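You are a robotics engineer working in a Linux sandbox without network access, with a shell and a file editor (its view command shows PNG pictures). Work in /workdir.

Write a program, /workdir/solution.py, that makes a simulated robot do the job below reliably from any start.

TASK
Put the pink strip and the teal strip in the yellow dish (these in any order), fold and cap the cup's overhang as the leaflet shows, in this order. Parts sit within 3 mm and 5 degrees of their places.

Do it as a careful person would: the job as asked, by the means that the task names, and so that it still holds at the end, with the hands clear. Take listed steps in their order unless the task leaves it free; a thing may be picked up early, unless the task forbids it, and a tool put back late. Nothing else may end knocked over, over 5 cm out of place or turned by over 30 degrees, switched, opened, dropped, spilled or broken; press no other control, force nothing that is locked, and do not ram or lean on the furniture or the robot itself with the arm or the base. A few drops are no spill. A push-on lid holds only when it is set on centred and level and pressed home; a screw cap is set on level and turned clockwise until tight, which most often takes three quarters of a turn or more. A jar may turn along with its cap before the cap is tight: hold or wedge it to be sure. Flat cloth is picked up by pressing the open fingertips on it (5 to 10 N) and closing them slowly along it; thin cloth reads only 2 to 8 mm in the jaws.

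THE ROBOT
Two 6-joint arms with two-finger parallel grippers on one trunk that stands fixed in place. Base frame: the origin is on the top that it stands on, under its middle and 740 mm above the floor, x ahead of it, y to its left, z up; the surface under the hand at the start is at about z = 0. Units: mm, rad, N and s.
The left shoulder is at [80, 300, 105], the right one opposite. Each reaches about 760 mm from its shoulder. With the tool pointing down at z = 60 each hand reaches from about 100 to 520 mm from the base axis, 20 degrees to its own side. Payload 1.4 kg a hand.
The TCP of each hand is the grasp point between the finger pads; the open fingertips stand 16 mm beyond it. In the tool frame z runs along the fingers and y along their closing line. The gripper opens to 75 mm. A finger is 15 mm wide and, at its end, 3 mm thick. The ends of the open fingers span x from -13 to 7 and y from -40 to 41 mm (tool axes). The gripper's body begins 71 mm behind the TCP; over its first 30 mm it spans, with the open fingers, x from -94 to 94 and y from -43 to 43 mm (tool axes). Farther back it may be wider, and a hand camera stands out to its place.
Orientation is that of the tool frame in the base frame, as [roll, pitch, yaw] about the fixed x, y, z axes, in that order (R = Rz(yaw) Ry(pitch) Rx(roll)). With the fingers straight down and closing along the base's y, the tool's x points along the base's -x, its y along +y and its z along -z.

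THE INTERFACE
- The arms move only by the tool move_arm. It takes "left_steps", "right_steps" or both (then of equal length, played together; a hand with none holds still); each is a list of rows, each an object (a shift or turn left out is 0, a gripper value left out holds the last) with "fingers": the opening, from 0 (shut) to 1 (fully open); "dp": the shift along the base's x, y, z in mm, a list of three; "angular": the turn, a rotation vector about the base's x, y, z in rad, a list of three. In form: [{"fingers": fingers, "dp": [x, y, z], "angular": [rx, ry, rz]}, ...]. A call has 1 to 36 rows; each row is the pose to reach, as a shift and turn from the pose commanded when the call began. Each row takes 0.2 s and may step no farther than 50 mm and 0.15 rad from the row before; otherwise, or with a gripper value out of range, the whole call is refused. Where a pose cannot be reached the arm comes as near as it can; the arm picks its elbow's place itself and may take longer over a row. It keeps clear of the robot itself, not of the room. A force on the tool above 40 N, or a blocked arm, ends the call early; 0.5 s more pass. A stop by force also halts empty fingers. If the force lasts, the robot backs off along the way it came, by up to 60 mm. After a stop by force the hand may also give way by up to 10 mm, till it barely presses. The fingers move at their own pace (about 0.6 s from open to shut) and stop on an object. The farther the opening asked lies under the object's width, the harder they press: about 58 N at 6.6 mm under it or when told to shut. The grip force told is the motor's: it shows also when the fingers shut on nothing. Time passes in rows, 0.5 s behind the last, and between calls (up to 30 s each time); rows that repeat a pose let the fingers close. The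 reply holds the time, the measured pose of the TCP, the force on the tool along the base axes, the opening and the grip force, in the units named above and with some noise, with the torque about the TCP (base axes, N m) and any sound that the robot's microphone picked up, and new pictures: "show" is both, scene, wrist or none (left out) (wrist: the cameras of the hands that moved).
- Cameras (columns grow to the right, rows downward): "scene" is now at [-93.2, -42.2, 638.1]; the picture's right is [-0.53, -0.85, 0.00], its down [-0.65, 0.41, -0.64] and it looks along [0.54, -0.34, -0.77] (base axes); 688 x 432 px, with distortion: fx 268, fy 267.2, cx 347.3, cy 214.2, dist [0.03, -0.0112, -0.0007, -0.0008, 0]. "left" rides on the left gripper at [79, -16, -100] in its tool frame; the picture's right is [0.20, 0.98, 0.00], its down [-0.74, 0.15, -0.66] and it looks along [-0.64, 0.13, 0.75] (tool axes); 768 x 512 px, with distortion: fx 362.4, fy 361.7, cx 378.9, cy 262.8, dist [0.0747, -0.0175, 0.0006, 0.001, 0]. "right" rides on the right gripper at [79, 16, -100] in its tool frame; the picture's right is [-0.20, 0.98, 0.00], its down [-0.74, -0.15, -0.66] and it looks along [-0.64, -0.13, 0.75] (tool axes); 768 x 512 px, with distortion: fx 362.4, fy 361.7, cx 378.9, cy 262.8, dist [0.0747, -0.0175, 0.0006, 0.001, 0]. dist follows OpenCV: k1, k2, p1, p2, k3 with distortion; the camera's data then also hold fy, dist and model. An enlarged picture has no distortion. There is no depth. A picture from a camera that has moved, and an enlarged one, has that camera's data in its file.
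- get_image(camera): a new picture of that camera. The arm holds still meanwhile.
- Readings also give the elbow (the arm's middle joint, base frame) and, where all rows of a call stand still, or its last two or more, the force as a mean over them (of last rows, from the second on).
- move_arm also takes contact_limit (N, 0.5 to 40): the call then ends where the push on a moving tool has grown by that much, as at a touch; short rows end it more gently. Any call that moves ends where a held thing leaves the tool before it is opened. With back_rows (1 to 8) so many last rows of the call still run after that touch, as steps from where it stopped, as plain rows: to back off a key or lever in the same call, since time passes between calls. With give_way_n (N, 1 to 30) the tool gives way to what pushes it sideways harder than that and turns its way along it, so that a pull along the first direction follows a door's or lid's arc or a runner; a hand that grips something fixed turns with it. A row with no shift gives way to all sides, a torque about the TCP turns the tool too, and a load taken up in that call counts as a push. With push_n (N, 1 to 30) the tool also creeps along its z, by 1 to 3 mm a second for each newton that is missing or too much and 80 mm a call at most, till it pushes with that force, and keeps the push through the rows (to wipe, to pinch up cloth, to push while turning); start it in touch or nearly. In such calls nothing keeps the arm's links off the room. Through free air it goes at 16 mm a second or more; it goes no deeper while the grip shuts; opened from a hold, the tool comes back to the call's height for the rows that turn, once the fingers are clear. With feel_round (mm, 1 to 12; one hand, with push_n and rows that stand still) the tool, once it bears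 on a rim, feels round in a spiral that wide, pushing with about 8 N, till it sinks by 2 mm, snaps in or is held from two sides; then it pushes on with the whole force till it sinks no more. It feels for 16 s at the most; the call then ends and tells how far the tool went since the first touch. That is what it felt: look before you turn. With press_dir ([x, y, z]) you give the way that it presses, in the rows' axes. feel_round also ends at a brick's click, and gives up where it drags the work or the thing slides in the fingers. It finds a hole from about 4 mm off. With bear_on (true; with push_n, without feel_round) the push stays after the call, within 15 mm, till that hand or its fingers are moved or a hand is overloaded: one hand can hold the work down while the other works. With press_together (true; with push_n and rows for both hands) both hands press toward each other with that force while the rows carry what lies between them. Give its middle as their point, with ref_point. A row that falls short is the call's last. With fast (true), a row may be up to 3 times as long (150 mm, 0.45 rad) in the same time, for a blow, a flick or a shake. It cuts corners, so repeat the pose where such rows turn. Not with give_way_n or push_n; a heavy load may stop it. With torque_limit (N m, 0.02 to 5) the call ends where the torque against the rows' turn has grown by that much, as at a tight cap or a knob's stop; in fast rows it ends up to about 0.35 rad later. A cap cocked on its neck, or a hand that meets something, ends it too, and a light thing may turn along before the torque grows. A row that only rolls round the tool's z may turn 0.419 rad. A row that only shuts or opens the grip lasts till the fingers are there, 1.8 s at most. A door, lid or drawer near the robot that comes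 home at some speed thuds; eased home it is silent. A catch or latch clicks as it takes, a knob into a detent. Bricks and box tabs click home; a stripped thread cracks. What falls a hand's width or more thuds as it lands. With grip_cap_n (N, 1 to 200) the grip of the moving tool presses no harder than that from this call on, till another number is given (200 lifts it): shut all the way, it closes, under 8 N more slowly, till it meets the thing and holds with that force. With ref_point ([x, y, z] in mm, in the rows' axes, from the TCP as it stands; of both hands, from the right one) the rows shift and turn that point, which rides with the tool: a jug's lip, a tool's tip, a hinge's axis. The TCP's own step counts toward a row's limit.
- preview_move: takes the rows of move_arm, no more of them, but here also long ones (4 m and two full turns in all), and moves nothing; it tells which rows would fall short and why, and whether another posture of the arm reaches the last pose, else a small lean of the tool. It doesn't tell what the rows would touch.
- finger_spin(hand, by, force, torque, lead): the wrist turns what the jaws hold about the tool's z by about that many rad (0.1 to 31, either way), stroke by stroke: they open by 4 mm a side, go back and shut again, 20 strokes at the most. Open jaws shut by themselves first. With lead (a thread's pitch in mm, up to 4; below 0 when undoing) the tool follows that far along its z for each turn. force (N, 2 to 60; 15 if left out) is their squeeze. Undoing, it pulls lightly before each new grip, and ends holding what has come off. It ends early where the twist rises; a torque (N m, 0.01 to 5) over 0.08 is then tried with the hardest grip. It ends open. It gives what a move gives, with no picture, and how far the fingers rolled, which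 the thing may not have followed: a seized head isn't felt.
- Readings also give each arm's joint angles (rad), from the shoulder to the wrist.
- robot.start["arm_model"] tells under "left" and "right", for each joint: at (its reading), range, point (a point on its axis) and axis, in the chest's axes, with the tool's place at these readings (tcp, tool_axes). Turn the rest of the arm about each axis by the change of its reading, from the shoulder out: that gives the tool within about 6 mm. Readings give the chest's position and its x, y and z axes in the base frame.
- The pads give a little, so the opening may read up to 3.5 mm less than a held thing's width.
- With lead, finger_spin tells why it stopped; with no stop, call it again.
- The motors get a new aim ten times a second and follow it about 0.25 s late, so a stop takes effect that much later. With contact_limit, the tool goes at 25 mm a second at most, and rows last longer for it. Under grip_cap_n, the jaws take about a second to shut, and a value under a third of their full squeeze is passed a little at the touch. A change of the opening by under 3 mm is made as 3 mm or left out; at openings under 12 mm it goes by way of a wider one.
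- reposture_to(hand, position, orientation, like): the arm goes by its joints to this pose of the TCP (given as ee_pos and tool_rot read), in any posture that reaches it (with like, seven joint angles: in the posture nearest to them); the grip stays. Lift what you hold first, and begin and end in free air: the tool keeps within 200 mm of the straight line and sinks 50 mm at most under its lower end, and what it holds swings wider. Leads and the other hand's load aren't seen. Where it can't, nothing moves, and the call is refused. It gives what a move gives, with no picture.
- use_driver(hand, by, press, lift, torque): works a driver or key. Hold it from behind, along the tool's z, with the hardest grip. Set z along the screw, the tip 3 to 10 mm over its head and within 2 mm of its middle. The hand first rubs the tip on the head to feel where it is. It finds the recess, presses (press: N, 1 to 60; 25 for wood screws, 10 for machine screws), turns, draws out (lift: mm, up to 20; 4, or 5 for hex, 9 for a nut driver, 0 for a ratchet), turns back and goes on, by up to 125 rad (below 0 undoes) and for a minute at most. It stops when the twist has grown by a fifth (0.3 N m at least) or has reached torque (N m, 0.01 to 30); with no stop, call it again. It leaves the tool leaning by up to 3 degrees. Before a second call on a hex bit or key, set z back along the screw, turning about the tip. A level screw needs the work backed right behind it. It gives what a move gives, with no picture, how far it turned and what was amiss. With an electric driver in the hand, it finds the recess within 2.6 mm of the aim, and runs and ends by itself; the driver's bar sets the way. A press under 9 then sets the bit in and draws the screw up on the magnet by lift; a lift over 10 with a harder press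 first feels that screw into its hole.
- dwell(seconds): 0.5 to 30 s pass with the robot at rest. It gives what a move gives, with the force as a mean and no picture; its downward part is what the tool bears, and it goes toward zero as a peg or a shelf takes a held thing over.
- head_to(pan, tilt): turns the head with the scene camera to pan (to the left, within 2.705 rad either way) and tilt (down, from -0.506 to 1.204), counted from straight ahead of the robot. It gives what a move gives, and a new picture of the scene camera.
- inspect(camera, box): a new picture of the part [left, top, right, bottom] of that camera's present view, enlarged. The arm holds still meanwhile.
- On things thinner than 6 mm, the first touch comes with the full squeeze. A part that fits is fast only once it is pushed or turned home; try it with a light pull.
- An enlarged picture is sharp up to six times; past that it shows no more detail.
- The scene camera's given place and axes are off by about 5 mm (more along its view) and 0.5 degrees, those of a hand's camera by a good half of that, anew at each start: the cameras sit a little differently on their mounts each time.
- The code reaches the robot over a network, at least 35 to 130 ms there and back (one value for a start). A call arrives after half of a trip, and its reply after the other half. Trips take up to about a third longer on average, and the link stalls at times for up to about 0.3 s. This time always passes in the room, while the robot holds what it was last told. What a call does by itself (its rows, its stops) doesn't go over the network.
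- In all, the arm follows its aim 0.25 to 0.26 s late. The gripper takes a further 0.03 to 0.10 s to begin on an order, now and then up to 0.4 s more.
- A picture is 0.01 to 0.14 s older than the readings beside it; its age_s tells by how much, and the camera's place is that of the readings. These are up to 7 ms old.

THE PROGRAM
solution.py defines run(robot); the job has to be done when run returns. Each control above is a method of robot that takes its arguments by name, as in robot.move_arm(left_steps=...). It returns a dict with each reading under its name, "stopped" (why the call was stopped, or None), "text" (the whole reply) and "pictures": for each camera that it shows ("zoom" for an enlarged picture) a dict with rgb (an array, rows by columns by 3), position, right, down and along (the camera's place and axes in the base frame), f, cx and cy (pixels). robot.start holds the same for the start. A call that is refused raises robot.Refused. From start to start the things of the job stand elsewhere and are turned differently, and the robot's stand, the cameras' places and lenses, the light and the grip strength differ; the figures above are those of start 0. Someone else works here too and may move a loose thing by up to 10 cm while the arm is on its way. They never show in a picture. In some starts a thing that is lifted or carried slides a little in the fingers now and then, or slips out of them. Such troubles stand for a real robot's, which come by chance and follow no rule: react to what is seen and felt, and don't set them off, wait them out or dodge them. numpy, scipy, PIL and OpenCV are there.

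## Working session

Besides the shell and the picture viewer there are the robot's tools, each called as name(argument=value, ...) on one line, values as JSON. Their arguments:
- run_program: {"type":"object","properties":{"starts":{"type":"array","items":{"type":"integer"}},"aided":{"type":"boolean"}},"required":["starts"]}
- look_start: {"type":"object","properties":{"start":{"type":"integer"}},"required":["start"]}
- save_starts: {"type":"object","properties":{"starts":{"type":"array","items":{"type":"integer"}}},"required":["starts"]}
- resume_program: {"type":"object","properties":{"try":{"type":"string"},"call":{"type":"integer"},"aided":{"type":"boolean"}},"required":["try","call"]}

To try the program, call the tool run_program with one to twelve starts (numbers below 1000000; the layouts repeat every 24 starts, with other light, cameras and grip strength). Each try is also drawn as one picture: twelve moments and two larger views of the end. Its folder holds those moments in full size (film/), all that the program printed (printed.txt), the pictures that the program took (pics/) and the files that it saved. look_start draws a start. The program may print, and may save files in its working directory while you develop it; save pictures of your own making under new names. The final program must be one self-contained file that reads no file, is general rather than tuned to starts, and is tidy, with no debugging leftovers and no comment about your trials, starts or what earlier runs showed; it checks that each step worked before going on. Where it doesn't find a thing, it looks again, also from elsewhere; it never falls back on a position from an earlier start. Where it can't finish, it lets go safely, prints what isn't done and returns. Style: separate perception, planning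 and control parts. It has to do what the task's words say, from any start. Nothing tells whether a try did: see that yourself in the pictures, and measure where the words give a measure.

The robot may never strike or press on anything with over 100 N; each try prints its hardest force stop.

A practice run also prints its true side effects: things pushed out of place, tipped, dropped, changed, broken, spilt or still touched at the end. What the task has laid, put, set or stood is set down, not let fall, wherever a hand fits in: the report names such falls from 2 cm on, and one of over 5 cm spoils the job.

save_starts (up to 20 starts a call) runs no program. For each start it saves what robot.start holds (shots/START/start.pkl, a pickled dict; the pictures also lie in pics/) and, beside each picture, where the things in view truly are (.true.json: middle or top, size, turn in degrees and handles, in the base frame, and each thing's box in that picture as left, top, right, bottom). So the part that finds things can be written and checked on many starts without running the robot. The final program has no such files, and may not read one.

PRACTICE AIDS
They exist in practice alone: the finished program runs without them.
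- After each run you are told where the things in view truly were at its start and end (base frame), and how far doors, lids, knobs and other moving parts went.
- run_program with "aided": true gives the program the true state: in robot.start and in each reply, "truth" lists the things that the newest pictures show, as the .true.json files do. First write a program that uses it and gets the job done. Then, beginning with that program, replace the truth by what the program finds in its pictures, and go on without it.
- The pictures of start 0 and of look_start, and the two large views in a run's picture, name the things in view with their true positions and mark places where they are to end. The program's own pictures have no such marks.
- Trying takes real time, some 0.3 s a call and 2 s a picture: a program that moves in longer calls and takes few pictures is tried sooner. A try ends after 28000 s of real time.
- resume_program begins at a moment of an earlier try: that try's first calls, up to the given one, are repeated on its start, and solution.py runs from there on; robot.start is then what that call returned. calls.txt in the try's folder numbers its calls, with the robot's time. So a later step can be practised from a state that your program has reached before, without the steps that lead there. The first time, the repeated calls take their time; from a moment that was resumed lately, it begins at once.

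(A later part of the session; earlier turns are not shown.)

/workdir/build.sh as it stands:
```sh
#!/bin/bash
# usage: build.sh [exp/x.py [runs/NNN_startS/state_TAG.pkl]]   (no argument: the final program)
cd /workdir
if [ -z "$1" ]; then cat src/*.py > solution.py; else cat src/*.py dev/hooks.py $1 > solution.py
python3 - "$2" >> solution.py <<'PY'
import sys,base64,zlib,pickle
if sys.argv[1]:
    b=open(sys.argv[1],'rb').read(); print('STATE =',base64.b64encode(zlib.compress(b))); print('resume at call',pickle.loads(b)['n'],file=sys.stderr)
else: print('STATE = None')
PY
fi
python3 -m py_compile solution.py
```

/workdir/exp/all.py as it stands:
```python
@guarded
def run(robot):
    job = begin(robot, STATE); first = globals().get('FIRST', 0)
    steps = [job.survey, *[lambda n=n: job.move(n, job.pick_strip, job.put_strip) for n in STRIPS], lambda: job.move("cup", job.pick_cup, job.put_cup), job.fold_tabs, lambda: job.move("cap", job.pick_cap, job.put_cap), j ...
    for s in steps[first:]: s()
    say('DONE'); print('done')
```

```bash
cd /workdir && cat src/f_find.py
```

```text
# ================================================================ perception: finding and following things

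TABLE_LOW, TABLE_HIGH = np.array([120.0, -390.0]), np.array([900.0, 20.0])  # where things are looked for
STANDS_AT = {"peg": 0.0, "rest": 0.0, "dish": BOARD_TOP, "cap": BOARD_TOP, "board": 0.0}
FIRST_SPREAD = {"peg": spread((60, 60, 0.1), 0.05), "cap": spread((60, 60, 2.5), (8, 8, 0)),
                **dict.fromkeys(("rest", "dish", "board"), spread((60, 60, 0.1), (0.05, 0.05, 20)))}
SLIDE_SPREAD = {"cup": spread(2.5, 3), "cap": spread((1.5, 1.5, 3), (5, 5, 0)), **dict.fromkeys(STRIPS, spread((3, 0.3, 3), (2, 10, 2)))}
PRINT_SHAPE, PRINT_STEP, PATCH = (320, 170), 0.5, 28  # the cup's print is kept as a map with 0.5 mm a cell


def white_of(shot, camera):
    """The camera's colour cast, from the grey table top."""
    picture = Picture(shot, np.ones(3))
    spots = corners(np.arange(150, 650, 8), np.arange(-360, -100, 8), (0,))
    pixels = picture.pixels(camera.inv()(spots))
    colours = picture.colours_at(pixels[picture.holds(picture.frame, pixels)])
    colours = colours[(colours.min(axis=1) > 60) & (colours.min(axis=1) > 0.7 * colours.max(axis=1))]
    return np.median(colours / colours.mean(axis=1, keepdims=True), axis=0) if len(colours) > 50 else np.ones(3)


def grown(mask, radius):
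    return cv2.dilate(mask.astype(np.uint8), cv2.getStructuringElement(cv2.MORPH_ELLIPSE, (2 * radius + 1,) * 2)) > 0


def open_view(world, picture, name, margin=8):
    """The pixels in which nothing known stands in front of a thing."""
    def depth(thing):
        return np.inf if thing == "board" else np.linalg.norm(np.vstack(world.seen_from_camera(thing)).mean(axis=0))

    region = picture.frame & ~picture.silhouette(world.seen_from_camera("tool"), margin)
    for other in world.things():
        if other not in world.chain(name) and ({name, "tool"} & set(world.chain(other)) or depth(other) < depth(name)):
            region &= ~picture.silhouette(world.seen_from_camera(other), 2 if other in STRIPS else 4)
    return region


def agreement(world, picture, name):
    """How much of a thing's expected outline is in view, and how well edges and colour bear it out."""
    shape, region = picture.silhouette(world.seen_from_camera(name)), open_view(world, picture, name)
    rim = grown(shape, 1) & ~shape
    mask = picture.mask(name)
    border = grown(~mask, 2) & (grown(mask, 3) | grown(picture.edges, 1))
    whole = cv2.arcLength(cv2.convexHull(picture.pixels(np.vstack(world.seen_from_camera(name))).astype(np.float32)), True)
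    outlined = (rim & region & border).sum() / max((rim & region).sum(), 1)
    coloured = (shape & region & grown(mask, 1)).sum() / max((shape & region).sum(), 1)
    return (rim & region).sum() / max(min(whole, 2500), rim.sum(), 1), min(outlined, coloured * (3 if name == "cap" else 1.3))


def fitted_outlines(world, picture, outlines, widest, noise=0.75, start=None):
    """The belief that brings things' outlines onto the given pixels."""
    outlines = {name: pixels[::1 + len(pixels) // 300] for name, pixels in outlines.items() if len(pixels) > 3}

    def misfit(belief):
        return [np.concatenate(part) for part in zip(*(belief.outline_misfit(picture, *item) for item in outlines.items()))]

    return world.fitted(misfit, widest, noise, 25 * len(outlines), start) if outlines else world


def followed(world, picture, names, widest=40):
    """The belief after fitting things to the outlines of their colours, near where they are expected."""
    if names == ["cap"]:
        return cap_followed(world, picture)
    fit = world
    for reach in (widest, 8):
        near = {name: open_view(fit, picture, name) & picture.silhouette(fit.seen_from_camera(name), reach) for name in names}
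        fit = fitted_outlines(world, picture, {name: picture.outline(picture.mask(name), near[name]) for name in names}, reach, start=fit)
    return fit


def cap_scores(picture, view, shifts, gold, edges):
    """How well the cap, shifted along and tipped about its axes, lays its rims on edges and its wall on its colour."""
    eye = view.inv().p
    ahead, side = np.arctan2(eye[1], eye[0]), np.arccos(CAP_RADIUS / max(np.hypot(*eye[:2]), CAP_RADIUS))
    near, front, ends, far = (np.array([heading(ahead + angle) for angle in angles]) for angles in (
        np.linspace(-side, side, 15), np.linspace(-0.8, 0.8, 9), (-side, side), np.linspace(side, 2 * np.pi - side, 15)))
    turns = Rotation.from_rotvec(np.c_[shifts[:, 3:], np.zeros(len(shifts))]).as_matrix()

    def mean_of(image, directions, radius, *heights):
        points = np.vstack([radius * directions + height * UP for height in heights])
        pixels = picture.pixels(view(points @ turns.transpose(0, 2, 1) + shifts[:, None, :3]))
        return map_coordinates(image, [pixels[..., 1], pixels[..., 0]], order=1).mean(axis=1)

    steepness = turns[:, :, 2] @ unit(eye - CAP_HEIGHT * UP)  # bare metal loses its colour where it is seen at a graze
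    rims = mean_of(edges, near, 29.85, 0, 0, 10.5) * 1.5 + mean_of(edges, near, 28.4, CAP_HEIGHT) / 2 + mean_of(edges, ends, 29.85, 1, 4, 7, 10) + mean_of(edges, far, 28.6, CAP_HEIGHT)
    inside = mean_of(gold, front, 29.85, 2, 5, 8) + np.clip((steepness - 0.37) * 10, -1, 1) * mean_of(gold, far, 18, CAP_HEIGHT) / 2
    outside = mean_of(gold, near, 32, -2) + mean_of(gold, ends, 32.5, 3, 8) + mean_of(gold, far, 32, CAP_HEIGHT + 2)
    return rims + inside - outside / 2


def cap_followed(world, picture):
    """The belief after trying the cap in many likely poses, and then fitting it to the edges round the best."""
    pose, region = world.pose("cap"), open_view(world, picture, "cap", 2)
    slopes = world.slopes("cap", pose([[0, 0, 0]] * 3 + [[0, 1, 0], [-1, 0, 0]]), pose.R.T[[0, 1, 2, 2, 2]])
    slopes[3:] -= slopes[2]
    firmness = np.linalg.inv(slopes @ world.cov @ slopes.T + 1e-6 * np.eye(5))
    shift, cov = np.zeros(5), 2.5 * np.linalg.inv(firmness + np.diag(spread(8, 10)[:5] ** -2))
    gold, edges = (picture.mask("cap") - 0.5) * region, (np.tanh(picture.contrast / 0.35) - 0.2) * region
    random = np.random.default_rng(0)
    for blur in (4, 3, 2.2, 1.6, 1.2, 0.9, 0.7, 0.7):
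        shifts = random.multivariate_normal(shift, cov, 1200)
        scores = cap_scores(picture, world.view_of("cap"), shifts, *(cv2.GaussianBlur(image, (0, 0), blur) for image in (gold, edges)))
        best = shifts[np.argsort(0.01 * ((shifts @ firmness) * shifts).sum(axis=1) - scores)[:60]]
        shift, cov = best.mean(axis=0), 1.8 * np.cov(best.T)
    fit = world.corrected(world.cov @ slopes.T @ firmness @ shift)
    for _ in range(2):
        outline = picture.outline(picture.silhouette(fit.seen_from_camera("cap")), open_view(fit, picture, "cap", 3))
        fit = fitted_outlines(world, picture, {"cap": outline}, 4, 0.6, fit)
    return fit


def with_fingertips(world, picture):
    """The belief after finding the dark fingertips, which tell how the camera sits on the hand."""
    view = world.view_of("tool")
    tips = [view(corners((-22, 14), (y - 12, y + 12), (-2, 24))) for y in (-world.opening / 2, world.opening / 2)]
    region, value = picture.silhouette(tips), picture.hsv[..., 2]
    dark = value < np.sqrt(np.prod(np.percentile(value[region], (10, 75))))
    return fitted_outlines(world, picture, {"tool": picture.outline(dark, region)}, 20, 0.5)


def on_level(picture, camera, pixels, height):
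    """Where pixels' rays meet a level plane."""
    rays = picture.rays(pixels) @ camera.R.T
    return camera.p + rays * (height - camera.p[2]) / np.minimum(rays[..., 2:], -1e-3)


def patches(mask):
    """The largest connected patches of a mask."""
    _, labels, stats, _ = cv2.connectedComponentsWithStats(mask.astype(np.uint8))
    areas = stats[1:, cv2.CC_STAT_AREA]
    return [labels == k + 1 for k in np.argsort(-areas)[:5] if areas[k] > 25]


def rest_by_strips(world, picture):
    """Where the rest may stand, going by the strips on its cup: the teal one lies left of the pink one."""
    strips = [on_level(picture, world.pose("camera"), np.argwhere(patch)[:, ::-1], 75)[:, :2]
              for name in STRIPS for patch in patches(picture.mask(name))[:1]]
    if len(strips) < 2:
        return []
    pink, teal = (strip.mean(axis=0) for strip in strips)
    x, y = np.linalg.eigh(sum(np.cov(strip.T) for strip in strips))[1][:, 1]
    side = np.sign((teal - pink) @ [-y, x])
    middle = Pose([*(pink + teal) / 2, 0], axis_turn(2, np.arctan2(side * y, side * x) - 0.04))
    return [middle * Pose((along, 0, 0)) for along in (0, -15, 15)]


def searched(world, picture, name):
    """Poses at which a thing's shape covers a patch of its colour, the best first."""
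    camera, riders = world.pose("camera"), world.riders(name)
    beneath = () if name == "board" else ("rest", "dish", "board")
    others = [other for other in world.things() if other not in (name, *riders, *beneath)]
    hidden = picture.silhouette(sum((world.seen_from_camera(other) for other in others + ["tool"]), []), 4)
    region = (picture.frame & ~hidden)[::2, ::2]
    mask = picture.mask(name)[::2, ::2] & region
    turns = FIRST_SPREAD[name][5] > 10 * DEG

    def pose_of(x, y, yaw):
        return Pose((x, y, STANDS_AT[name]), axis_turn(2, yaw))

    def overlap(place, patch):
        view = camera.inv() * pose_of(*place)
        shape = picture.silhouette([view(piece) for piece in PIECES[name]], scale=0.5) & region
        wanted = patch | mask & shape
        if name == "rest" and "cup" in riders:
            shape &= ~picture.silhouette([(view * CUP_ON_REST)(PIECES["cup"][0])], scale=0.5)
        return (shape & wanted).sum() / max((shape | wanted).sum(), 1)

    def climb(place, patch):
        best = overlap(place, patch)
        for size in (24, 12, 6, 3):
            moves = np.diag([size, size, size / 100])[:3 if turns else 2]
            for _ in range(8):
                score, step = max(((overlap(place + move, patch), move) for move in (*moves, *-moves)), key=lambda pair: pair[0])
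                if score <= best:
                    break
                best, place = score, place + step
        return best, pose_of(*place[:2], (place[2] + np.pi / 2) % np.pi - np.pi / 2)

    found = []
    for patch in patches(mask):
        height = STANDS_AT[name] + np.vstack(PIECES[name])[:, 2].mean()
        spot = on_level(picture, camera, 2 * np.argwhere(patch).mean(axis=0)[::-1], height)
        if on_table(spot) and unit(camera.p - spot)[2] > 0.2:
            found += [climb(np.r_[spot[:2], yaw], patch) for yaw in (degrees(-60, 60, 40) if turns else [0.0])]
    return [pose for score, pose in sorted(found, key=lambda pair: -pair[0]) if score > 0.55]


def on_table(point):
    return np.all(point[:2] > TABLE_LOW) and np.all(point[:2] < TABLE_HIGH)


def found_anew(world, picture, name):
    """The belief after finding a thing anywhere in the picture; None if it does not show."""
    first = name not in world.frames
    strips = [strip for strip in STRIPS if name == "rest" and (first or strip in world.riders(name))]
    poses = rest_by_strips(world, picture) if len(strips) == 2 else []
    if not (first and strips):
        poses += searched(world, picture, name)[:3]
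    best, found = 0.72, None
    for pose in poses:
        fit = world.copy()
        fit.place(name, None, pose, FIRST_SPREAD[name])
        if first and strips:
            fit.place("cup", "rest", CUP_ON_REST, spread((0.3, 0.3, 1.5), (0.2, 0.2, 3)))
            for strip in strips:
                fit.place(strip, "cup", STRIP_SHAPES[strip].on_cup, spread(0.5, 0.7))
        fit = followed(fit, picture, [*strips, name], 30 if strips else 14)
        shown, shares = np.transpose([agreement(fit, picture, member) for member in (*strips, name)])
        whole = shown[-1] > (0.3 if name in ("rest", "board") else 0.55) and (not first or np.all(shown[:-1] > 0.7))
        if whole and on_table(fit.pose(name).p) and shares.min() > best:
            best, found = shares.min(), fit
    return found


def cup_surface(rows, columns):
    """Points on the cup's side, from their places in its unrolled print."""
    angle = (np.asarray(columns) - PRINT_SHAPE[1] / 2) * PRINT_STEP / CUP_RADIUS
    return np.stack([CUP_RADIUS * np.cos(angle), CUP_RADIUS * np.sin(angle), (rows - PRINT_SHAPE[0] / 2) * PRINT_STEP], axis=-1)


def unrolled(world, picture):
    """The pattern on the cup's side, laid flat, and where the picture shows it well."""
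    view, surface = world.view_of("cup"), cup_surface(*np.indices(PRINT_SHAPE))
    points = view(surface)
    facing = -(unit(points) * ((surface * [1, 1, 0]) @ view.R.T)).sum(axis=-1) / CUP_RADIUS
    pixels = picture.pixels(points)
    shown = (facing > 0.3) & (points[..., 2] < 450 * facing) & picture.holds(open_view(world, picture, "cup"), pixels)
    weight = shown[..., None] * np.ones(3, np.float32)
    shades = cv2.GaussianBlur(np.log(picture.colours_at(pixels) + 12), (0, 0), 1)
    ground = cv2.GaussianBlur(shades * weight, (0, 0), 7) / (cv2.GaussianBlur(weight, (0, 0), 7) + 1e-4)
    return np.clip(shades - ground, -0.4, 0.3) * weight, shown


def peak_of(scores):
    """Where a row of scores is highest, to a part of a step."""
    k = int(np.clip(np.argmax(scores), 1, len(scores) - 2))
    a, b, c = scores[k - 1:k + 2]
    return k + np.clip((c - a) / max(4 * b - 2 * a - 2 * c, 1e-9), -1, 1)


def print_marks(world, picture, reach):
    """Marks of the cup's remembered print, the pixels at which they show, and how many were in view."""
    (pattern, known), (current, shown) = world.cup_print, unrolled(world, picture)
    current = np.pad(current, ((reach, reach), (reach, reach), (0, 0)))
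    places, shifts, tried = [], [], 0
    for row, column in itertools.product(range(0, PRINT_SHAPE[0] - PATCH, 16), range(0, PRINT_SHAPE[1] - PATCH, 14)):
        patch = np.s_[row:row + PATCH, column:column + PATCH]
        if known[patch].mean() > 0.75 and shown[patch].mean() > 0.9 and pattern[patch].std() > 0.06:
            tried += 1
            window = current[row:row + PATCH + 2 * reach, column:column + PATCH + 2 * reach]
            scores = cv2.matchTemplate(window, pattern[patch], cv2.TM_CCOEFF_NORMED)
            if scores.max() > 0.6:
                places.append(np.array([row, column]) + (PATCH - 1) / 2)
                shifts.append([peak_of(scores.max(axis=1)) - reach, peak_of(scores.max(axis=0)) - reach])
    places, shifts = np.reshape(places, (-1, 2)), np.reshape(shifts, (-1, 2))
    view = world.view_of("cup")
    return cup_surface(*places.T), picture.pixels(view(cup_surface(*(places + shifts).T))), tried


def cup_sides(world, picture):
    """Points on the cup's two straight edges, found within a few pixels of where they are expected."""
    view, region = world.view_of("cup"), open_view(world, picture, "cup")
    eye, steps, found = view.inv().p, np.arange(-4.5, 4.6, 0.5), []
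    for side, z in itertools.product((-1, 1), np.arange(-78, 70, 13)):
        angle = np.arctan2(eye[1], eye[0]) + side * np.arccos(CUP_RADIUS / max(np.hypot(*eye[:2]), CUP_RADIUS))
        line = picture.pixels(view(CUP_RADIUS * heading(angle) + np.outer(z + np.arange(0, 13, 0.5), UP)))
        if picture.holds(region, line).all():
            across = unit(line[-1] - line[0])[::-1] * [1, -1]
            colours = picture.colours_at(line[:, None] + steps[:, None] * across)
            strength = np.linalg.norm(np.median(colours[:, 3:] - colours[:, :-3], axis=0), axis=1)
            if strength.max() > 7 and 0 < strength.argmax() < len(strength) - 1:
                found.append(line.mean(axis=0) + (steps[0] + 0.5 * (peak_of(strength) + 1.5)) * across)
    return np.reshape(found, (-1, 2))


def with_cup(world, picture):
    """The belief after fitting the cup to its print and its sides, how many marks were in view and how many agree."""
    tried = agreeing = 0
    if world.cup_print is not None:
        fit = world
        for reach in (36, 16, 5):
            marks, pixels, tried = print_marks(fit, picture, reach)
            if len(marks) < 5:
                return world, tried, 0
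            fit = world.fitted(lambda belief: belief.mark_misfit(picture, "cup", marks, pixels), 90, 1.2, 25, fit)
        agreeing = (np.abs(fit.mark_misfit(picture, "cup", marks, pixels)[0]).reshape(-1, 2).max(axis=1) < 2.5).sum()
        if agreeing < max(5, 0.3 * tried):
            return world, tried, 0
        world = fit
    return fitted_outlines(world, picture, {"cup": cup_sides(world, picture)}, 5, 0.6), tried, agreeing


def remember_print(world, picture):
    """Add what the picture shows of the cup's print to what is known of it."""
    pattern, shown = unrolled(world, picture)
    if world.cup_print is not None:
        old, known = world.cup_print
        pattern, shown = np.where(known[..., None], old, pattern), shown | known
    if shown.mean() > 0.15:
        world.cup_print = pattern, shown


def tracked(world, picture, name):
    """The belief after fitting a thing near where it is expected. Where that goes badly, it may have slid or been moved."""
    fit, held = followed(world, picture, [name]), name in world.riders("tool")
    shown, share = agreement(fit, picture, name)
    strained = world.surprise(fit, name) > 4
    if (share < 0.85 or strained) and (held or name in STANDS_AT and shown > 0.3):
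        loose = world.copy()
        loose.loosen(name, SLIDE_SPREAD[name] if held or world.frames[name][0] else FIRST_SPREAD[name] / 3)
        loose = followed(loose, picture, [name])
        if agreement(loose, picture, name)[1] > (share - 0.02 if strained else max(share + 0.08, 0.85)):
            return loose
    return fit


def observed(world, picture, wanted=None):
    """The belief after a picture, the things that it showed, and those that were not where expected.

    The wanted thing goes first. It, and things that are unknown or missing, are searched in the whole picture.
    """
    seen, missed = set(), set()
    for name in dict.fromkeys([wanted] * (wanted in COLOURS) + ["peg", "dish", "rest", "cap", *STRIPS]):
        if name in world.frames and agreement(world, picture, name)[0] > (0.35 if name == "dish" else 0.15):
            fit = tracked(world, picture, name)
            shown, share = agreement(fit, picture, name)
            if share > 0.65:
                world = fit
                seen.add(name)
            elif shown > (0.22 if name == "rest" else 0.4):
                missed.add(name)
        sought = name in missed or name not in world.frames or name == wanted and name not in seen
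        if sought and name in STANDS_AT and name not in world.riders("tool"):
            fit = found_anew(world, picture, name)
            if fit is not None:
                world = fit
                seen.add(name)
                missed.discard(name)
    if "cup" in world.frames:
        if "cup" in world.riders("tool"):
            world.loosen("cup", SLIDE_SPREAD["cup"])
        world, tried, agreeing = with_cup(world, picture)
        if agreeing:
            seen.add("cup")
        elif tried > 12:
            missed.add("cup")
        if agreeing or world.cup_print is None and seen >= {"rest", *STRIPS}:
            remember_print(world, picture)
    return world, seen, missed
```

```bash
cd /workdir && cat src/g_plan.py src/h_control.py
```

```text
# ================================================================ planning: reach, clearance, routes

SIGHT = unit([-0.42, -0.07, 0.9])  # in the tool frame, from the camera to the free part of its picture
HEIGHTS = {"peg": 195.0, "rest": 105.0, "dish": 45.0}
FREE = 1000.0  # an allowance for what the fingers are meant to touch


def short_of(wanted, values, softness=0.7):
    """By how much values fall short of what is wanted, with a rounded onset."""
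    return np.logaddexp(0, (wanted - values) / softness) * softness


def strains(q):
    """They grow from 0 to 1 as joints come near their stops, and as the elbow straightens."""
    return short_of(1, np.minimum(q - JOINT_LOW, JOINT_HIGH - q) / [0.2, 0.2, 0.4, 0.15, 0.2, 0.25], 0.1)


class Space:
    """Where the arm can go, for one belief about the world and one opening of the fingers."""

    def __init__(self, world, opening):
        self.world = world
        self.fingers = finger_spheres(opening)
        held, tool = world.riders("tool"), world.pose("tool").inv()
        for name in held:
            spheres = LOAD_SPHERES[name]
            self.fingers = np.vstack([self.fingers, np.c_[(tool * world.pose(name))(spheres[:, :3]), spheres[:, 3]]])
        poses = {name: world.pose(name) for name in world.things() if name not in held}
        self.solids = [(name, solid) for name, pose in poses.items() for solid in solids_of(name, pose)]
        self.solids += [("table", Solid(Pose(), (-2000, -2000, -500), (2000, 2000, 0))),
                        ("trunk", cylinder(Pose(), 60, 0, 110)), ("mast", cylinder(Pose(), 40, 0, 800))]
        if "dish" in poses and "board" not in poses:
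            self.solids.append(("board", cylinder(Pose(poses["dish"].p * [1, 1, 0]), 205, 0, BOARD_TOP)))
        # The arm keeps to its own side of the table, and above all that it has not found yet.
        left = max([pose.p[1] + 60 for pose in poses.values()] + [-10])
        self.solids.append(("left", Solid(Pose((0, left, 0), axis_turn(0, -0.3)), (-2000, 0, -500), (2000, 900, 2000))))
        unseen = max([height for name, height in HEIGHTS.items() if name not in poses] + [0])
        if unseen:
            self.solids.append(("unseen", Solid(Pose(), (140, -2000, 0), (2000, 2000, unseen))))

    def joints(self, tool):
        """The joint angles for this tool pose, or None where the motors cannot take them."""
        q = joints_for(tool)
        if q is not None:
            motors = q - self.world.error(q)
            if np.all(motors >= JOINT_LOW) and np.all(motors <= JOINT_HIGH):
                return q
        return None

    def gaps(self, q, allow=()):
        """The gaps between the arm and each solid. For the fingers and their load, allow adds to the gaps to some things."""
        upper, fore, wrist, tool = link_frames(q)
        groups = ((fore, FOREARM_SPHERES), (wrist, WRIST_SPHERES), (tool, PALM_SPHERES), (tool, self.fingers))
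        points = np.vstack([frame(spheres[:, :3]) for frame, spheres in groups])
        radii = np.concatenate([spheres[:, 3] for _, spheres in groups])
        hand, fingers = len(FOREARM_SPHERES) + len(WRIST_SPHERES), len(points) - len(self.fingers)
        own = (cylinder(Pose(ARM_BASE), 55, 0, 145), cylinder(upper, 42, 0, UPPER_ARM[2]))
        least = [(solid.distance(points[hand:]) - radii[hand:]).min() for solid in own]
        for name, solid in self.solids:
            gaps = solid.distance(points) - radii
            gaps[fingers:] += dict(allow).get(name, 0)
            least.append(gaps.min())
        return np.array(least)

    def clearance(self, q, allow=()):
        return self.gaps(q, allow).min()

    def feasible(self, options, margin, allow=()):
        """Of options (cost, tool poses, anything else), those that are in reach and clear, the cheapest first."""
        reached = []
        for option in options:
            joints = list(itertools.takewhile(lambda q: q is not None, map(self.joints, option[1])))
            if len(joints) == len(option[1]):
                cost = option[0] + max((strains(q - self.world.error(q)) ** 2).sum() for q in joints)
                reached.append((cost + 0.05 * np.linalg.norm(joints[0] - self.world.joints()), joints, option))
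        for _, joints, option in sorted(reached, key=lambda entry: entry[0]):
            if all(self.clearance(q, allow) > margin for q in joints):
                yield option

    def best(self, seeds, faults, margin, allow=()):
        """The clear tool pose with the least faults, searched from seeds of joint angles; None if none is clear."""
        def all_faults(q):
            return np.r_[faults(tool_at(q)), 4 * strains(q - error), 3 * short_of(margin, self.gaps(q, allow))]

        error = self.world.error(seeds[0])
        low, high = JOINT_LOW + error + 0.02, JOINT_HIGH + error - 0.02
        fits = [least_squares(all_faults, np.clip(q, low, high), bounds=(low, high), diff_step=1e-4, ftol=1e-3, max_nfev=50) for q in seeds]
        clear = [fit for fit in fits if self.clearance(fit.x, allow) > margin - 1.5]
        return tool_at(min(clear, key=lambda fit: fit.cost).x) if clear else None

    def route(self, goal, margin=22.0):
        """Joint angles that lead from here to the goal with clearance; None if no way is found."""
        start = self.world.joints()
        ends = [(tool_at(q).p, self.gaps(q) - 1) for q in (start, goal)]

        def free(a, b):
            shift, turn = tool_at(a).gap(tool_at(b))
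            count = 2 + int(shift / 15 + turn / 0.1)
            for t in (np.arange(1, count + 1) * 0.618) % 1:
                q = a + t * (b - a)
                needed = np.min([gaps + 0.25 * np.linalg.norm(tool_at(q).p - p) for p, gaps in ends], axis=0)
                if np.any(self.gaps(q) < np.minimum(needed, margin)):
                    return False
            return True

        if free(start, goal):
            return [start, goal]
        random, routes = np.random.default_rng(0), []
        for scale in np.linspace(0.1, 0.8, 1500):
            shares = np.sort(random.random(random.integers(1, 3)))
            detour = scale * (random.normal(size=6) * [0.5, 0.5, 0.5, 0.8, 0.5, 0.5] + [0, -0.6, 0, 0, 0, 0])
            vias = [start + share * (goal - start) + detour for share in shares]
            if all(self.joints(tool_at(q)) is not None for q in vias):
                routes.append([start, *vias, goal])
        weights = np.array([2, 2, 1.5, 1, 1, 0.5])
        routes.sort(key=lambda route: np.linalg.norm(np.diff(route, axis=0) * weights, axis=1).sum())
        return next((route for route in routes if all(free(a, b) for a, b in zip(route, route[1:]))), None)

    def viewpoints(self, target, distance):
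        """Tool poses from which the camera looks down on a point, the best first."""
        here, options = self.world.joints(), []
        for turn, lean, roll in itertools.product(degrees(-60, 60, 30), degrees(-15, 60, 15), degrees(-100, 100, 25)):
            axes = tool_axes(bearing(target) + turn, lean, roll)
            slant = np.arccos(-(axes @ SIGHT)[2])
            for share in (1, 0.8, 1.25) if slant < 65 * DEG else ():
                pose = placing(CAMERA_AT + share * distance * SIGHT, target, axes)
                options.append((slant + 2 * abs(share - 1) + 0.1 * abs(roll - here[5]), [pose]))
        for _, (pose,) in self.feasible(options, 25):
            line = np.linspace(pose(CAMERA_AT), target, 24)[:-6]
            if all(solid.distance(line).min() > 20 for name, solid in self.solids if name in ("peg", "cup")):
                yield pose


# ================================================================ planning: grasps and placements

STRIP_OPENING, CAP_OPENING, BOARD_OPENING = 22.0, 72.0, 24.0
CAP_FORCES, BOARD_FORCE = (17, 22, 28), 14
CAP_RANGE = 680  # so far from the arm's base the cap is in easy reach
CUP_WAY = np.linspace(PEG_TOP + CUP_HALF + 25, CUP_ON_PEG - 8, 8)  # heights on the way down
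CAP_WAY = (FOOT_HEIGHT + 20, FOOT_HEIGHT - CAP_HEIGHT)


def backed(pose, distance):
    """A tool pose drawn back along its fingers."""
    return pose * Pose((0, 0, -distance))


def raised(pose, height):
    """A tool pose lifted from the shoulder alone, which takes no more reach."""
    return tool_at(joints_for(pose) - [0, height / np.linalg.norm(pose.p - ARM_BASE), 0, 0, 0, 0])


def strip_in_dish(world, name, tool):
    """For the points of a held strip, with the tool at this pose: their gaps to the dish's walls and to its floor."""
    points = (world.pose("dish").inv() * tool * world.frames[name][1])(STRIP_SHAPES[name].spine)
    return (DISH_HALF - np.abs(points[:, :2])).ravel(), points[:, 2] - DISH_FLOOR - STRIP_WIDTH / 2


def strip_place(space, name, near=None):
    """The tool's pose that has a held strip low and well inside the dish; None if there is none."""
    def faults(tool):
        walls, floor = strip_in_dish(space.world, name, tool)
        return np.r_[0.4 * floor[2:].mean(), 4 * short_of(1, floor), 0.2 * short_of(30, walls), 2 * short_of(14, walls)]

    swing = bearing(space.world.pose("dish").p)
    seeds = [joints_for(near)] if near else corners([swing], [0.9], [0.9], (0.4, 0.9), (1.0, 1.6, 2.2), (-1.1, 0, 1.1))
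    tool = space.best(seeds, faults, 4, {"board": 4})
    walls, floor = strip_in_dish(space.world, name, tool or Pose())
    return tool if walls.min() > 9 and floor.mean() < 40 else None


def strip_holds(space, name):
    """Grasps of a strip's tail, in the strip's frame, that lie square on its faces."""
    strip, options = space.world.pose(name), []
    for flip, swing, tip in itertools.product((0, np.pi), degrees(-70, 70, 5), degrees(-4, 4, 4)):
        grasp = placing(np.array([-1.0, 0, 9]), (0, 0, 11.5), axis_turn(0, tip) @ axis_turn(1, np.pi + swing) @ axis_turn(2, flip))
        tool = strip * grasp
        options.append((0.5 * swing ** 2 + 8 * abs(tip), [backed(tool, 35), tool, tool.shifted(30 * UP)], grasp))
    return (grasp for _, _, grasp in space.feasible(options, 8, {name: FREE, "cup": 6}))


def over_peg(world, hold, turn, height):
    """The tool's pose when a thing, held at the pose hold, stands upright in line with the peg at this height."""
    peg = world.pose("peg").p
    facing = hold.R.T @ UP
    spin = bearing(peg) + turn - np.arctan2(facing[1], facing[0])
    return Pose(peg + height * UP, axis_turn(2, spin)) * hold.inv()


def turn_at_peg(space, hold, heights):
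    """The direction from which a thing, held at the pose hold, can be brought over the peg at all these heights."""
    options = [(abs(turn), [over_peg(space.world, hold, turn, height) for height in heights], turn) for turn in degrees(-40, 40, 10)]
    return next((turn for _, _, turn in space.feasible(options, 8, {"peg": FREE, "cup": FREE, "table": 30, "board": 30})), None)


def peg_views(space, turn):
    """Poses near the peg with the held cup rolled aside, so that the camera sees past it."""
    q = joints_for(over_peg(space.world, space.world.frames["cup"][1], turn, PEG_TOP + 55))
    options = []
    for roll, dip, back in itertools.product(degrees(-75, 75, 150), degrees(0, 20, 10), (20, 45, 70)):
        tool = tool_at(q + [0, 0, 0, 0, 0, roll])
        tool = Pose(tool.p - back * heading(q[0]), rot(dip * heading(q[0] + np.pi / 2)) @ tool.R)
        options.append((back / 100 - dip, [tool]))
    return (pose for _, (pose,) in space.feasible(options, 20))


def cup_holds(space):
    """Grasps round the cup, in its frame, with which it can also be set on the peg."""
    cup, options = space.world.pose("cup"), []
    top = cup.R.T @ UP
    for lean, round_, z in itertools.product(degrees(0, 25, 5), degrees(-20, 20, 5), (22, 28, 16)):
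        axes = axis_turn(2, np.arctan2(top[1], top[0]) + round_) @ axis_turn(1, -np.pi / 2 - lean) @ axis_turn(2, np.pi)
        grasp = Pose((0, 0, z), axes)
        tool = cup * grasp
        options.append((abs(lean - 15 * DEG) + 2 * abs(round_) + abs(z - 22) / 50, [backed(tool, 55), tool, tool.shifted(30 * UP)], grasp))
    for _, _, grasp in space.feasible(options, 8, {"cup": FREE, "rest": 5}):
        if turn_at_peg(space, grasp.inv(), CUP_WAY) is not None:
            yield grasp


# The fingertip's way over a tab: distance from the cup's axis, and height over its foot.
TAB_STROKE = ((38, 22), (38, 9), (26, 9), (19, 7), (17, 3), (17, -4), (17, -4), (17, -4), (17, 22))


def tab_stroke(cup, angle, axes, deeper=0.0):
    """Tool poses that push one tab over and press it flat with the closed fingertips."""
    return [placing(FINGERTIP, cup(r * heading(angle) + (CUP_HALF + h - deeper * (h < 5)) * UP), axes) for r, h in TAB_STROKE]


def folding_axes(space):
    """The most upright tool axes with which all tabs are in reach."""
    cup, options = space.world.pose("cup"), []
    for lean in degrees(30, 60, 2.5):
        axes = tool_axes(bearing(cup.p), lean)
        options.append((lean, [tab_stroke(cup, angle, axes)[0].shifted(10 * UP) for angle in TAB_ANGLES], axes))
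    return next((axes for _, _, axes in space.feasible(options, 3)), None)


def cap_seated(world):
    """Whether the cap lies over the cup's foot, centred and level."""
    cap = world.pose("cup").inv() * world.pose("cap")
    return np.linalg.norm(cap.p[:2]) < 3 and cap.p[2] < CUP_HALF - 2.5 and cap.R[2, 2] > np.cos(6 * DEG)


def cap_press(space):
    """The most upright tool pose with the closed fingertips on the middle of the cap, from which it can press hard."""
    top, options = space.world.pose("cap")(CAP_HEIGHT * UP), []
    for lean in degrees(25, 60, 2.5):
        tool = placing(FINGERTIP, top, tool_axes(bearing(top), lean))
        q = joints_for(tool)
        if q is not None and space.joints(tool_at(bearing_down(q, max(CAP_FORCES)))) is not None:
            options.append((lean, [tool.shifted(25 * UP), tool]))
    return next((tool for _, (_, tool) in space.feasible(options, 3, {"cap": FREE, "cup": FREE})), None)


def cap_holds(space):
    """Grasps across the cap, in its frame, with which it can also be set on the cup."""
    cap, options = space.world.pose("cap"), []
    level = Pose(cap.p, turn_onto(UP, cap.R[:, 2]))
    for turn, lean in itertools.product(degrees(-50, 50, 10), degrees(20, 60, 2)):
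        tool = level * placing(FINGERTIP, (0, 0, 1.5), tool_axes(bearing(cap.p) + turn, lean))
        if joints_for(tool) is not None:
            options.append((abs(turn) / 2 + abs(lean - 44 * DEG), [raised(tool, 30), tool], cap.inv() * tool))
    for _, _, grasp in space.feasible(options, 2, {"cap": FREE, "board": 9, "table": 2}):
        if turn_at_peg(space, grasp.inv(), (CAP_WAY[0] + 20, CAP_WAY[1])) is not None:
            yield grasp


def board_axes(space, local, points, tilt, force):
    """Tool poses along the board's length, as upright as they can be, with a place on the fingers at points of the board."""
    board, options = space.world.pose("board"), []
    for lean in degrees(35, 55, 2.5):
        axes = board.R @ axis_turn(0, tilt) @ tool_axes(0, lean)
        poses = [placing(local, board(point), axes) for point in points]
        joints = [joints_for(pose) for pose in poses]
        if all(q is not None and space.joints(tool_at(bearing_down(q, force))) is not None for q in joints):
            options.append((lean, [poses[0].shifted(30 * UP), *poses]))
    return next((poses for _, poses in space.feasible(options, 3, {"board": FREE, "table": FREE})), None)


def board_pull(space, distance):
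    """The way on which one fingertip lies on the board while the other finger is led against its right edge and back."""
    edge = np.array([-55, BOARD_OPENING - BOARD_HALF[1], BOARD_TOP])
    points = edge + [[0, -7, 0], [0, 10, 0], [-distance, 10 + 0.3 * distance, 0]]
    return board_axes(space, FINGERTIP + [0, BOARD_OPENING / 2, 0], points, 4.5 / BOARD_OPENING, BOARD_FORCE)


def board_push(space, home):
    """The way on which the closed fingertips push the board by its near edge back to the pose home."""
    spot = np.array([-BOARD_HALF[0], -90, 2])
    return board_axes(space, FINGERTIP, [spot - [12, 0, 0], spot, space.world.pose("board").inv()(home(spot))], 0, 0)


# ================================================================ control

LEAST_WIDTH = {"pink": 0.2, "teal": 0.2, "cup": 45, "cap": 45}  # what the jaws read while they hold a thing
GRASP_SPREAD = {"cup": spread(1.5, 1.5), "cap": spread((0.5, 0.5, 1), (1.5, 1.5, 0)), **dict.fromkeys(STRIPS, spread((1.5, 0.5, 1.5), (3, 5, 3)))}


class GiveUp(Exception):
    """The job cannot go on."""


class Dropped(Exception):
    """The thing in hand is gone."""


def reading_of(reply):
    return Pose(reply["right_ee_pos"], Rotation.from_euler("xyz", reply["right_tool_rot"]).as_matrix())


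class Arm:
    """The right arm and its camera. Poses given to it are true poses, as far as the world is known."""

    def __init__(self, robot):
        self.robot = robot
        shot = robot.start["pictures"]["right"]
        self.aim = reading_of(robot.start)  # the pose last commanded
        self.lead = Pose()  # from the reading to the command, in free air
        axes = Rotation.from_matrix(np.array([shot["right"], shot["down"], shot["along"]]).T).as_matrix()
        self.world = World(self.aim.inv() * Pose(shot["position"], axes))
        self.sounds = []
        self.load = None  # the thing in hand
        self.take(robot.start)

    def take(self, reply):
        self.reply = reply
        self.sounds += re.findall("click|snap", reply["text"])
        motors = np.array(reply["right_joint angles"])[[0, 1, 3, 4, 5, 6]]
        self.world.follow(motors, reading_of(reply), reply["right_gripper_width"])

    @property
    def tool(self):
        return self.world.pose("tool")

    def command_for(self, q):
        pose = tool_at(q - self.world.error(q))
        return Pose(pose.p + self.lead.p, self.lead.R @ pose.R)

    def play(self, commands, opening=None, step=30.0, **options):
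        """Run through commanded poses. False if the arm was stopped on the way."""
        poses = [self.aim]
        for command in commands:
            begin = poses[-1]
            shift, turn = begin.gap(command)
            ends = [joints_for(pose) for pose in (begin, command)]
            swing = 0 if any(q is None for q in ends) else np.abs(ends[1] - ends[0]).max()
            count = 1 + int(max(shift / step, turn / 0.12, swing / 0.13))
            poses += [begin.towards(command, (k + 1) / count) for k in range(count)]
        for first in range(1, len(poses), 36):
            part = poses[first:first + 36]
            rows = [{"dp": (pose.p - self.aim.p).tolist(), "angular": rotvec(pose.R @ self.aim.R.T).tolist()} for pose in part]
            if opening is not None:
                rows[0]["fingers"] = opening / FULL_OPENING
            self.take(self.robot.move_arm(right_steps=rows, **options))
            if self.reply["stopped"] or "out of reach" in self.reply["text"]:
                self.aim, self.lead = self.world.reading, Pose()
                self.check_load()
                return False
            self.aim = part[-1]
            self.check_load()
        return True

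    def check_load(self):
        if self.load and self.world.opening < LEAST_WIDTH[self.load]:
            raise Dropped

    def note_lead(self):
        """Learn how far from their command the soft joints come to rest. Small changes are mostly chance."""
        reading = self.world.reading
        lead = Pose(self.aim.p - reading.p, self.aim.R @ reading.R.T)
        change = self.lead.gap(lead)[0]
        self.lead = self.lead.towards(lead, change ** 2 / (change ** 2 + 2.5 ** 2))

    def slide(self, poses, opening=None, step=12.0, **options):
        """Go straight from pose to pose."""
        joints = [joints_for(pose) for pose in poses]
        return all(q is not None for q in joints) and self.play([self.command_for(q) for q in joints + joints[-1:]], opening, step, **options)

    def settle(self, pose, within=2.0, **options):
        """Go straight to a pose in free air, and make up for it where the arm comes to rest beside it."""
        lead = self.lead
        for _ in range(4):
            if not self.slide([pose], **options):
                return False
            self.note_lead()
            if self.lead.gap(lead)[0] > 7:  # something is in the way
                self.lead = lead
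                return False
            if self.tool.gap(pose)[0] < within:
                return True
        return self.tool.gap(pose)[0] < within + 3

    def travel(self, pose, space, opening=None):
        """Go to a pose on a clear route."""
        goal = space.joints(pose)
        route = None if goal is None else space.route(goal)
        if route is None:
            return False
        commands = []
        for a, b in zip(route, route[1:]):
            shift, turn = tool_at(a).gap(tool_at(b))
            count = 1 + int(max(shift / 22, turn / 0.09, np.abs(b - a).max() / 0.08))
            shares = np.arange(1, count + 3) / (count + 2)
            eased = (shares + np.sin(shares * np.pi / 2) ** 2) / 2
            commands += [self.command_for(a + t * (b - a)) for t in eased]
        arrived = self.play(commands + commands[-1:], opening, step=45)
        if arrived:
            self.note_lead()
        return arrived

    def grip(self, opening, **options):
        """Set the fingers and tell the gap that they come to."""
        self.play([self.aim] * 4, opening, **options)
        return self.world.opening

    def press(self, pose, force):
        """Press straight down with the fingertips at this pose, and ease off again."""
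        q = joints_for(pose)
        self.play([self.command_for(bearing_down(q, share * force)) for share in (0, 0.5, 1, 1, 1, 1, 0.5, 0)], step=5)

    def drag(self, poses, force):
        """Press down with the fingertips and go from pose to pose, then rise from where they have come to."""
        self.play([self.command_for(bearing_down(joints_for(pose), force)) for pose in poses + poses[-1:]], step=2.5)
        self.slide([self.tool.shifted(35 * UP)], step=6)

    def seize(self, name, point, squeeze):
        """Shut the fingers on a thing, which brings a point of it between them. False if they do not meet it."""
        self.grip(0, grip_cap_n=squeeze)
        if self.world.opening >= LEAST_WIDTH[name]:
            self.load = name
            hold = self.tool.inv() * self.world.pose(name)
            self.world.place(name, "tool", hold.shifted(-hold(point) * [0, 1, 0]), GRASP_SPREAD[name])
        return self.load is not None

    def release(self, opening):
        self.load = None
        self.grip(opening)

    def shoot(self):
        return self.robot.get_image(camera="right")["pictures"]["right"]
```

```bash
cd /workdir && cat dev/hooks.py && cat dev/st.py && cat dev/v.py && cat dev/ed.py && ./build.sh exp/all.py
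```

```text
# ---- dev hooks
import pickle, time, traceback, json
LOG = open('log.txt', 'w'); SHOTS = []; TRUTH = {}
def say(*a): print(*a, file=LOG, flush=True)
np.set_printoptions(precision=1, suppress=True, linewidth=200)
NAMES = {'rest': 'wooden cup rest', 'peg': 'purple cup peg', 'dish': 'yellow dish', 'cap': 'gold foot cap', 'cup': 'slim cup', 'board': 'small pine board'}
def plain(w): return dict(w.__dict__, frames={k: (a, p.p, p.R) for k, (a, p) in w.frames.items()}, reading=(w.reading.p, w.reading.R), cov=w.cov.copy())
def unplain(d):
    w = object.__new__(World); w.__dict__.update(d, frames={k: (a, Pose(p, R)) for k, (a, p, R) in d['frames'].items()}, reading=Pose(*d['reading'])); w.cov = np.pad(w.cov, (0, 6 * len(World.SLOTS) - len(w.cov))); return w
class Spy:
    def __init__(s, robot, n=0):
        s.robot = robot; s.start = robot.start; s.Refused = robot.Refused; s.n = n; s.last = robot.start; s.keep(robot.start)
    def keep(s, r):
        if 'right_ee_pos' in r: s.last = r
        for t in r.get('truth', []): TRUTH[t['name']] = t
        if 'right' in r.get('pictures', {}):
            SHOTS.append(dict(n=s.n, shot=r['pictures']['right'], reply={k: v for k, v in s.last.items() if k != 'pictures'}, truth=dict(TRUTH), seen=[t['name'] for t in r.get('truth', [])]))
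    def __getattr__(s, name):
        f = getattr(s.robot, name)
        def call(**kw):
            r = f(**kw); s.n += 1; s.keep(r)
            extra = [l for l in r['text'].splitlines() if not l.startswith(('left_', 'right_', 'chest', 'time_s', 'head pan', 'right joints allow'))]
            if name == 'move_arm' and JOB: a = JOB[0].arm.aim; row = kw['right_steps'][-1]; c = Pose(a.p + row['dp'], rot(row['angular']) @ a.R); rd = reading_of(r); qc = joints_for(c); extra.insert(0, 'off %s' % (rd.p - c.p) + (' dq %s' % ((joints_for(rd) - qc) / DEG * 10).round().astype(int) if qc is not None and joints_for(rd) is not None else ''))
            if name != 'get_image': say('      #%d t%.0f r%d p %s w %.1f/%.0f F %s %s' % (s.n, r['time_s'], len(kw.get('right_steps', [])), np.array(r['right_ee_pos']), r['right_gripper_width'], r['right_gripper_force'], np.array(r['right_contact_force']).round(), ' | '.join(extra + ['STOPPED %s' % r['stopped']] * bool(r['stopped']))[:400]))
            return r
        return call
def save_shots():
    for s in SHOTS:
        s['shot'] = dict(s['shot'], rgb=cv2.imencode('.jpg', s['shot']['rgb'], [1, 98, cv2.IMWRITE_JPEG_SAMPLING_FACTOR, cv2.IMWRITE_JPEG_SAMPLING_FACTOR_444])[1])
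    pickle.dump(SHOTS, open('shots.pkl', 'wb'))
_observed = observed
def observed(world, picture, wanted=None):
    before = plain(world); w, seen, missed = _observed(world, picture, wanted); k = len(SHOTS) - 1
    SHOTS[k]['before'] = before; SHOTS[k]['after'] = plain(w); SHOTS[k]['white'] = JOB[0].white; o = ''
    for n in w.things():
        if n in seen:
            if n in world.frames:
                a, b = (x.pose('tool').inv() * x.pose(n) for x in (world, w)); d, t = a.gap(b); o += ' %s(%.1f,%.1f)' % (n, d, t / DEG)
            else: o += ' %s(new)' % n
            if n in NAMES and NAMES[n] in SHOTS[k]['seen']: o += str((w.pose(n)((0, 0, 6 * (n == 'cap'))) - TRUTH[NAMES[n]]['centre'])[:3 if n in ('cap', 'cup') else 2].round())
    say('    pic %d #%d%s %s' % (k, SHOTS[k]['n'], o, 'MISSED %s' % missed if missed else ''))
    return w, seen, missed
JOB = []; DEPTH = [0]
def traced(cls, name):
    f = getattr(cls, name)
    def g(s, *a, **k):
        say(' ' * DEPTH[0] + '>', name, *[x for x in a if isinstance(x, (str, int, float))]); DEPTH[0] += 1
        try: r = f(s, *a, **k)
        finally: DEPTH[0] -= 1
        if r is False: say(' ' * DEPTH[0] + '<', name, 'False')
        return r
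    setattr(cls, name, g)
for _n, _f in list(vars(Job).items()):
    if callable(_f) and _n not in ('__init__', 'look', 'view'): traced(Job, _n)
def saving(name):
    f = getattr(Job, name)
    def g(s, *a, **k):
        checkpoint(s, '%s_%s_%d' % (name, a[0] if a and isinstance(a[0], str) else '', s.arm.robot.n)); return f(s, *a, **k)
    setattr(Job, name, g)
for _n in list(vars(Job)):
    if _n.startswith(('pick_', 'put_', 'fold_tabs')): saving(_n)
def checkpoint(job, tag):
    a = job.arm; say('CHECKPOINT', tag, a.robot.n)
    pickle.dump(dict(n=a.robot.n, world=plain(job.world), aim=(a.aim.p, a.aim.R), lead=(a.lead.p, a.lead.R), white=job.white, reply={k: v for k, v in a.reply.items() if k != 'pictures'},
                     extra={k: (v.p, v.R) if isinstance(v, Pose) else v for k, v in vars(job).items() if k not in ('arm', 'white', 'picture')}), open('state_%s.pkl' % tag, 'wb'))
def begin(robot, blob=None):
    if blob is None: job = Job(Spy(robot))
    else:
        import base64, zlib
        d = pickle.loads(zlib.decompress(base64.b64decode(blob))); job = object.__new__(Job); a = job.arm = object.__new__(Arm); job.white = d['white']; job.board_home = None; job.__dict__.update(d['extra']); job.board_home = job.board_home and Pose(*job.board_home)
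        a.robot = Spy(robot, d['n']); a.robot.last = d['reply']; a.world = unplain(d['world']); a.aim = Pose(*d['aim']); a.lead = Pose(*d['lead']); a.sounds = []; a.load = next((n for n in a.world.things() if a.world.frames[n][0] == 'tool'), None); a.reply = d['reply']
    JOB[:] = [job]; return job
def guarded(f):
    def run(robot):
        try: f(robot)
        except GiveUp as e: say('GIVEUP', e); print('Not done:', e)
        except Exception: say(traceback.format_exc()); print('EXC', traceback.format_exc()[-300:])
        finally: save_shots(); say('END', json.dumps(TRUTH))
    return run
import sys; sys.path.insert(0,'/workdir/dev')
from show import *
def state(pattern):
    f=sorted(glob.glob('/workdir/runs/'+pattern))[-1]; return unplain(pickle.load(open(f,'rb'))['world'])
def I(v): return np.round(v).astype(int)
def why(sp,q,allow,m):
    keep=sp.solids; bad=[]
    for nm in sorted(set(n for n,_ in keep)):
        sp.solids=[x for x in keep if x[0]==nm]
        if sp.clearance(q,allow)<m: bad.append('%s %.0f'%(nm,sp.clearance(q,allow)))
    sp.solids=keep; return bad
from st import *
ims=[]
for a in sys.argv[2:]:
    run,k=a.split(':'); S=load(run); kk=int(k.rstrip('br'))
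    im=S[kk]['shot']['rgb'].copy() if k.endswith('r') or 'after' not in S[kk] else draw(*get(S,kk,'before' if k.endswith('b') else 'after'))
    cv2.putText(im,a,(8,30),0,1,(255,255,0),2); ims.append(im)
cols=int(sys.argv[1]); sheet('s.png',ims,cols,min(768,1500//cols))
def sub(p,*pairs):
    p='/workdir/'+p; s=open(p).read()
    for a,b in pairs:
        assert s.count(a)>=1,(p,a); s=s.replace(a,b)
    open(p,'w').write(s)
def cut(p,a,b,new):
    p='/workdir/'+p; s=open(p).read(); i=s.index(a); j=s.index(b,i) if b else len(s); open(p,'w').write(s[:i]+new+s[j:])
```

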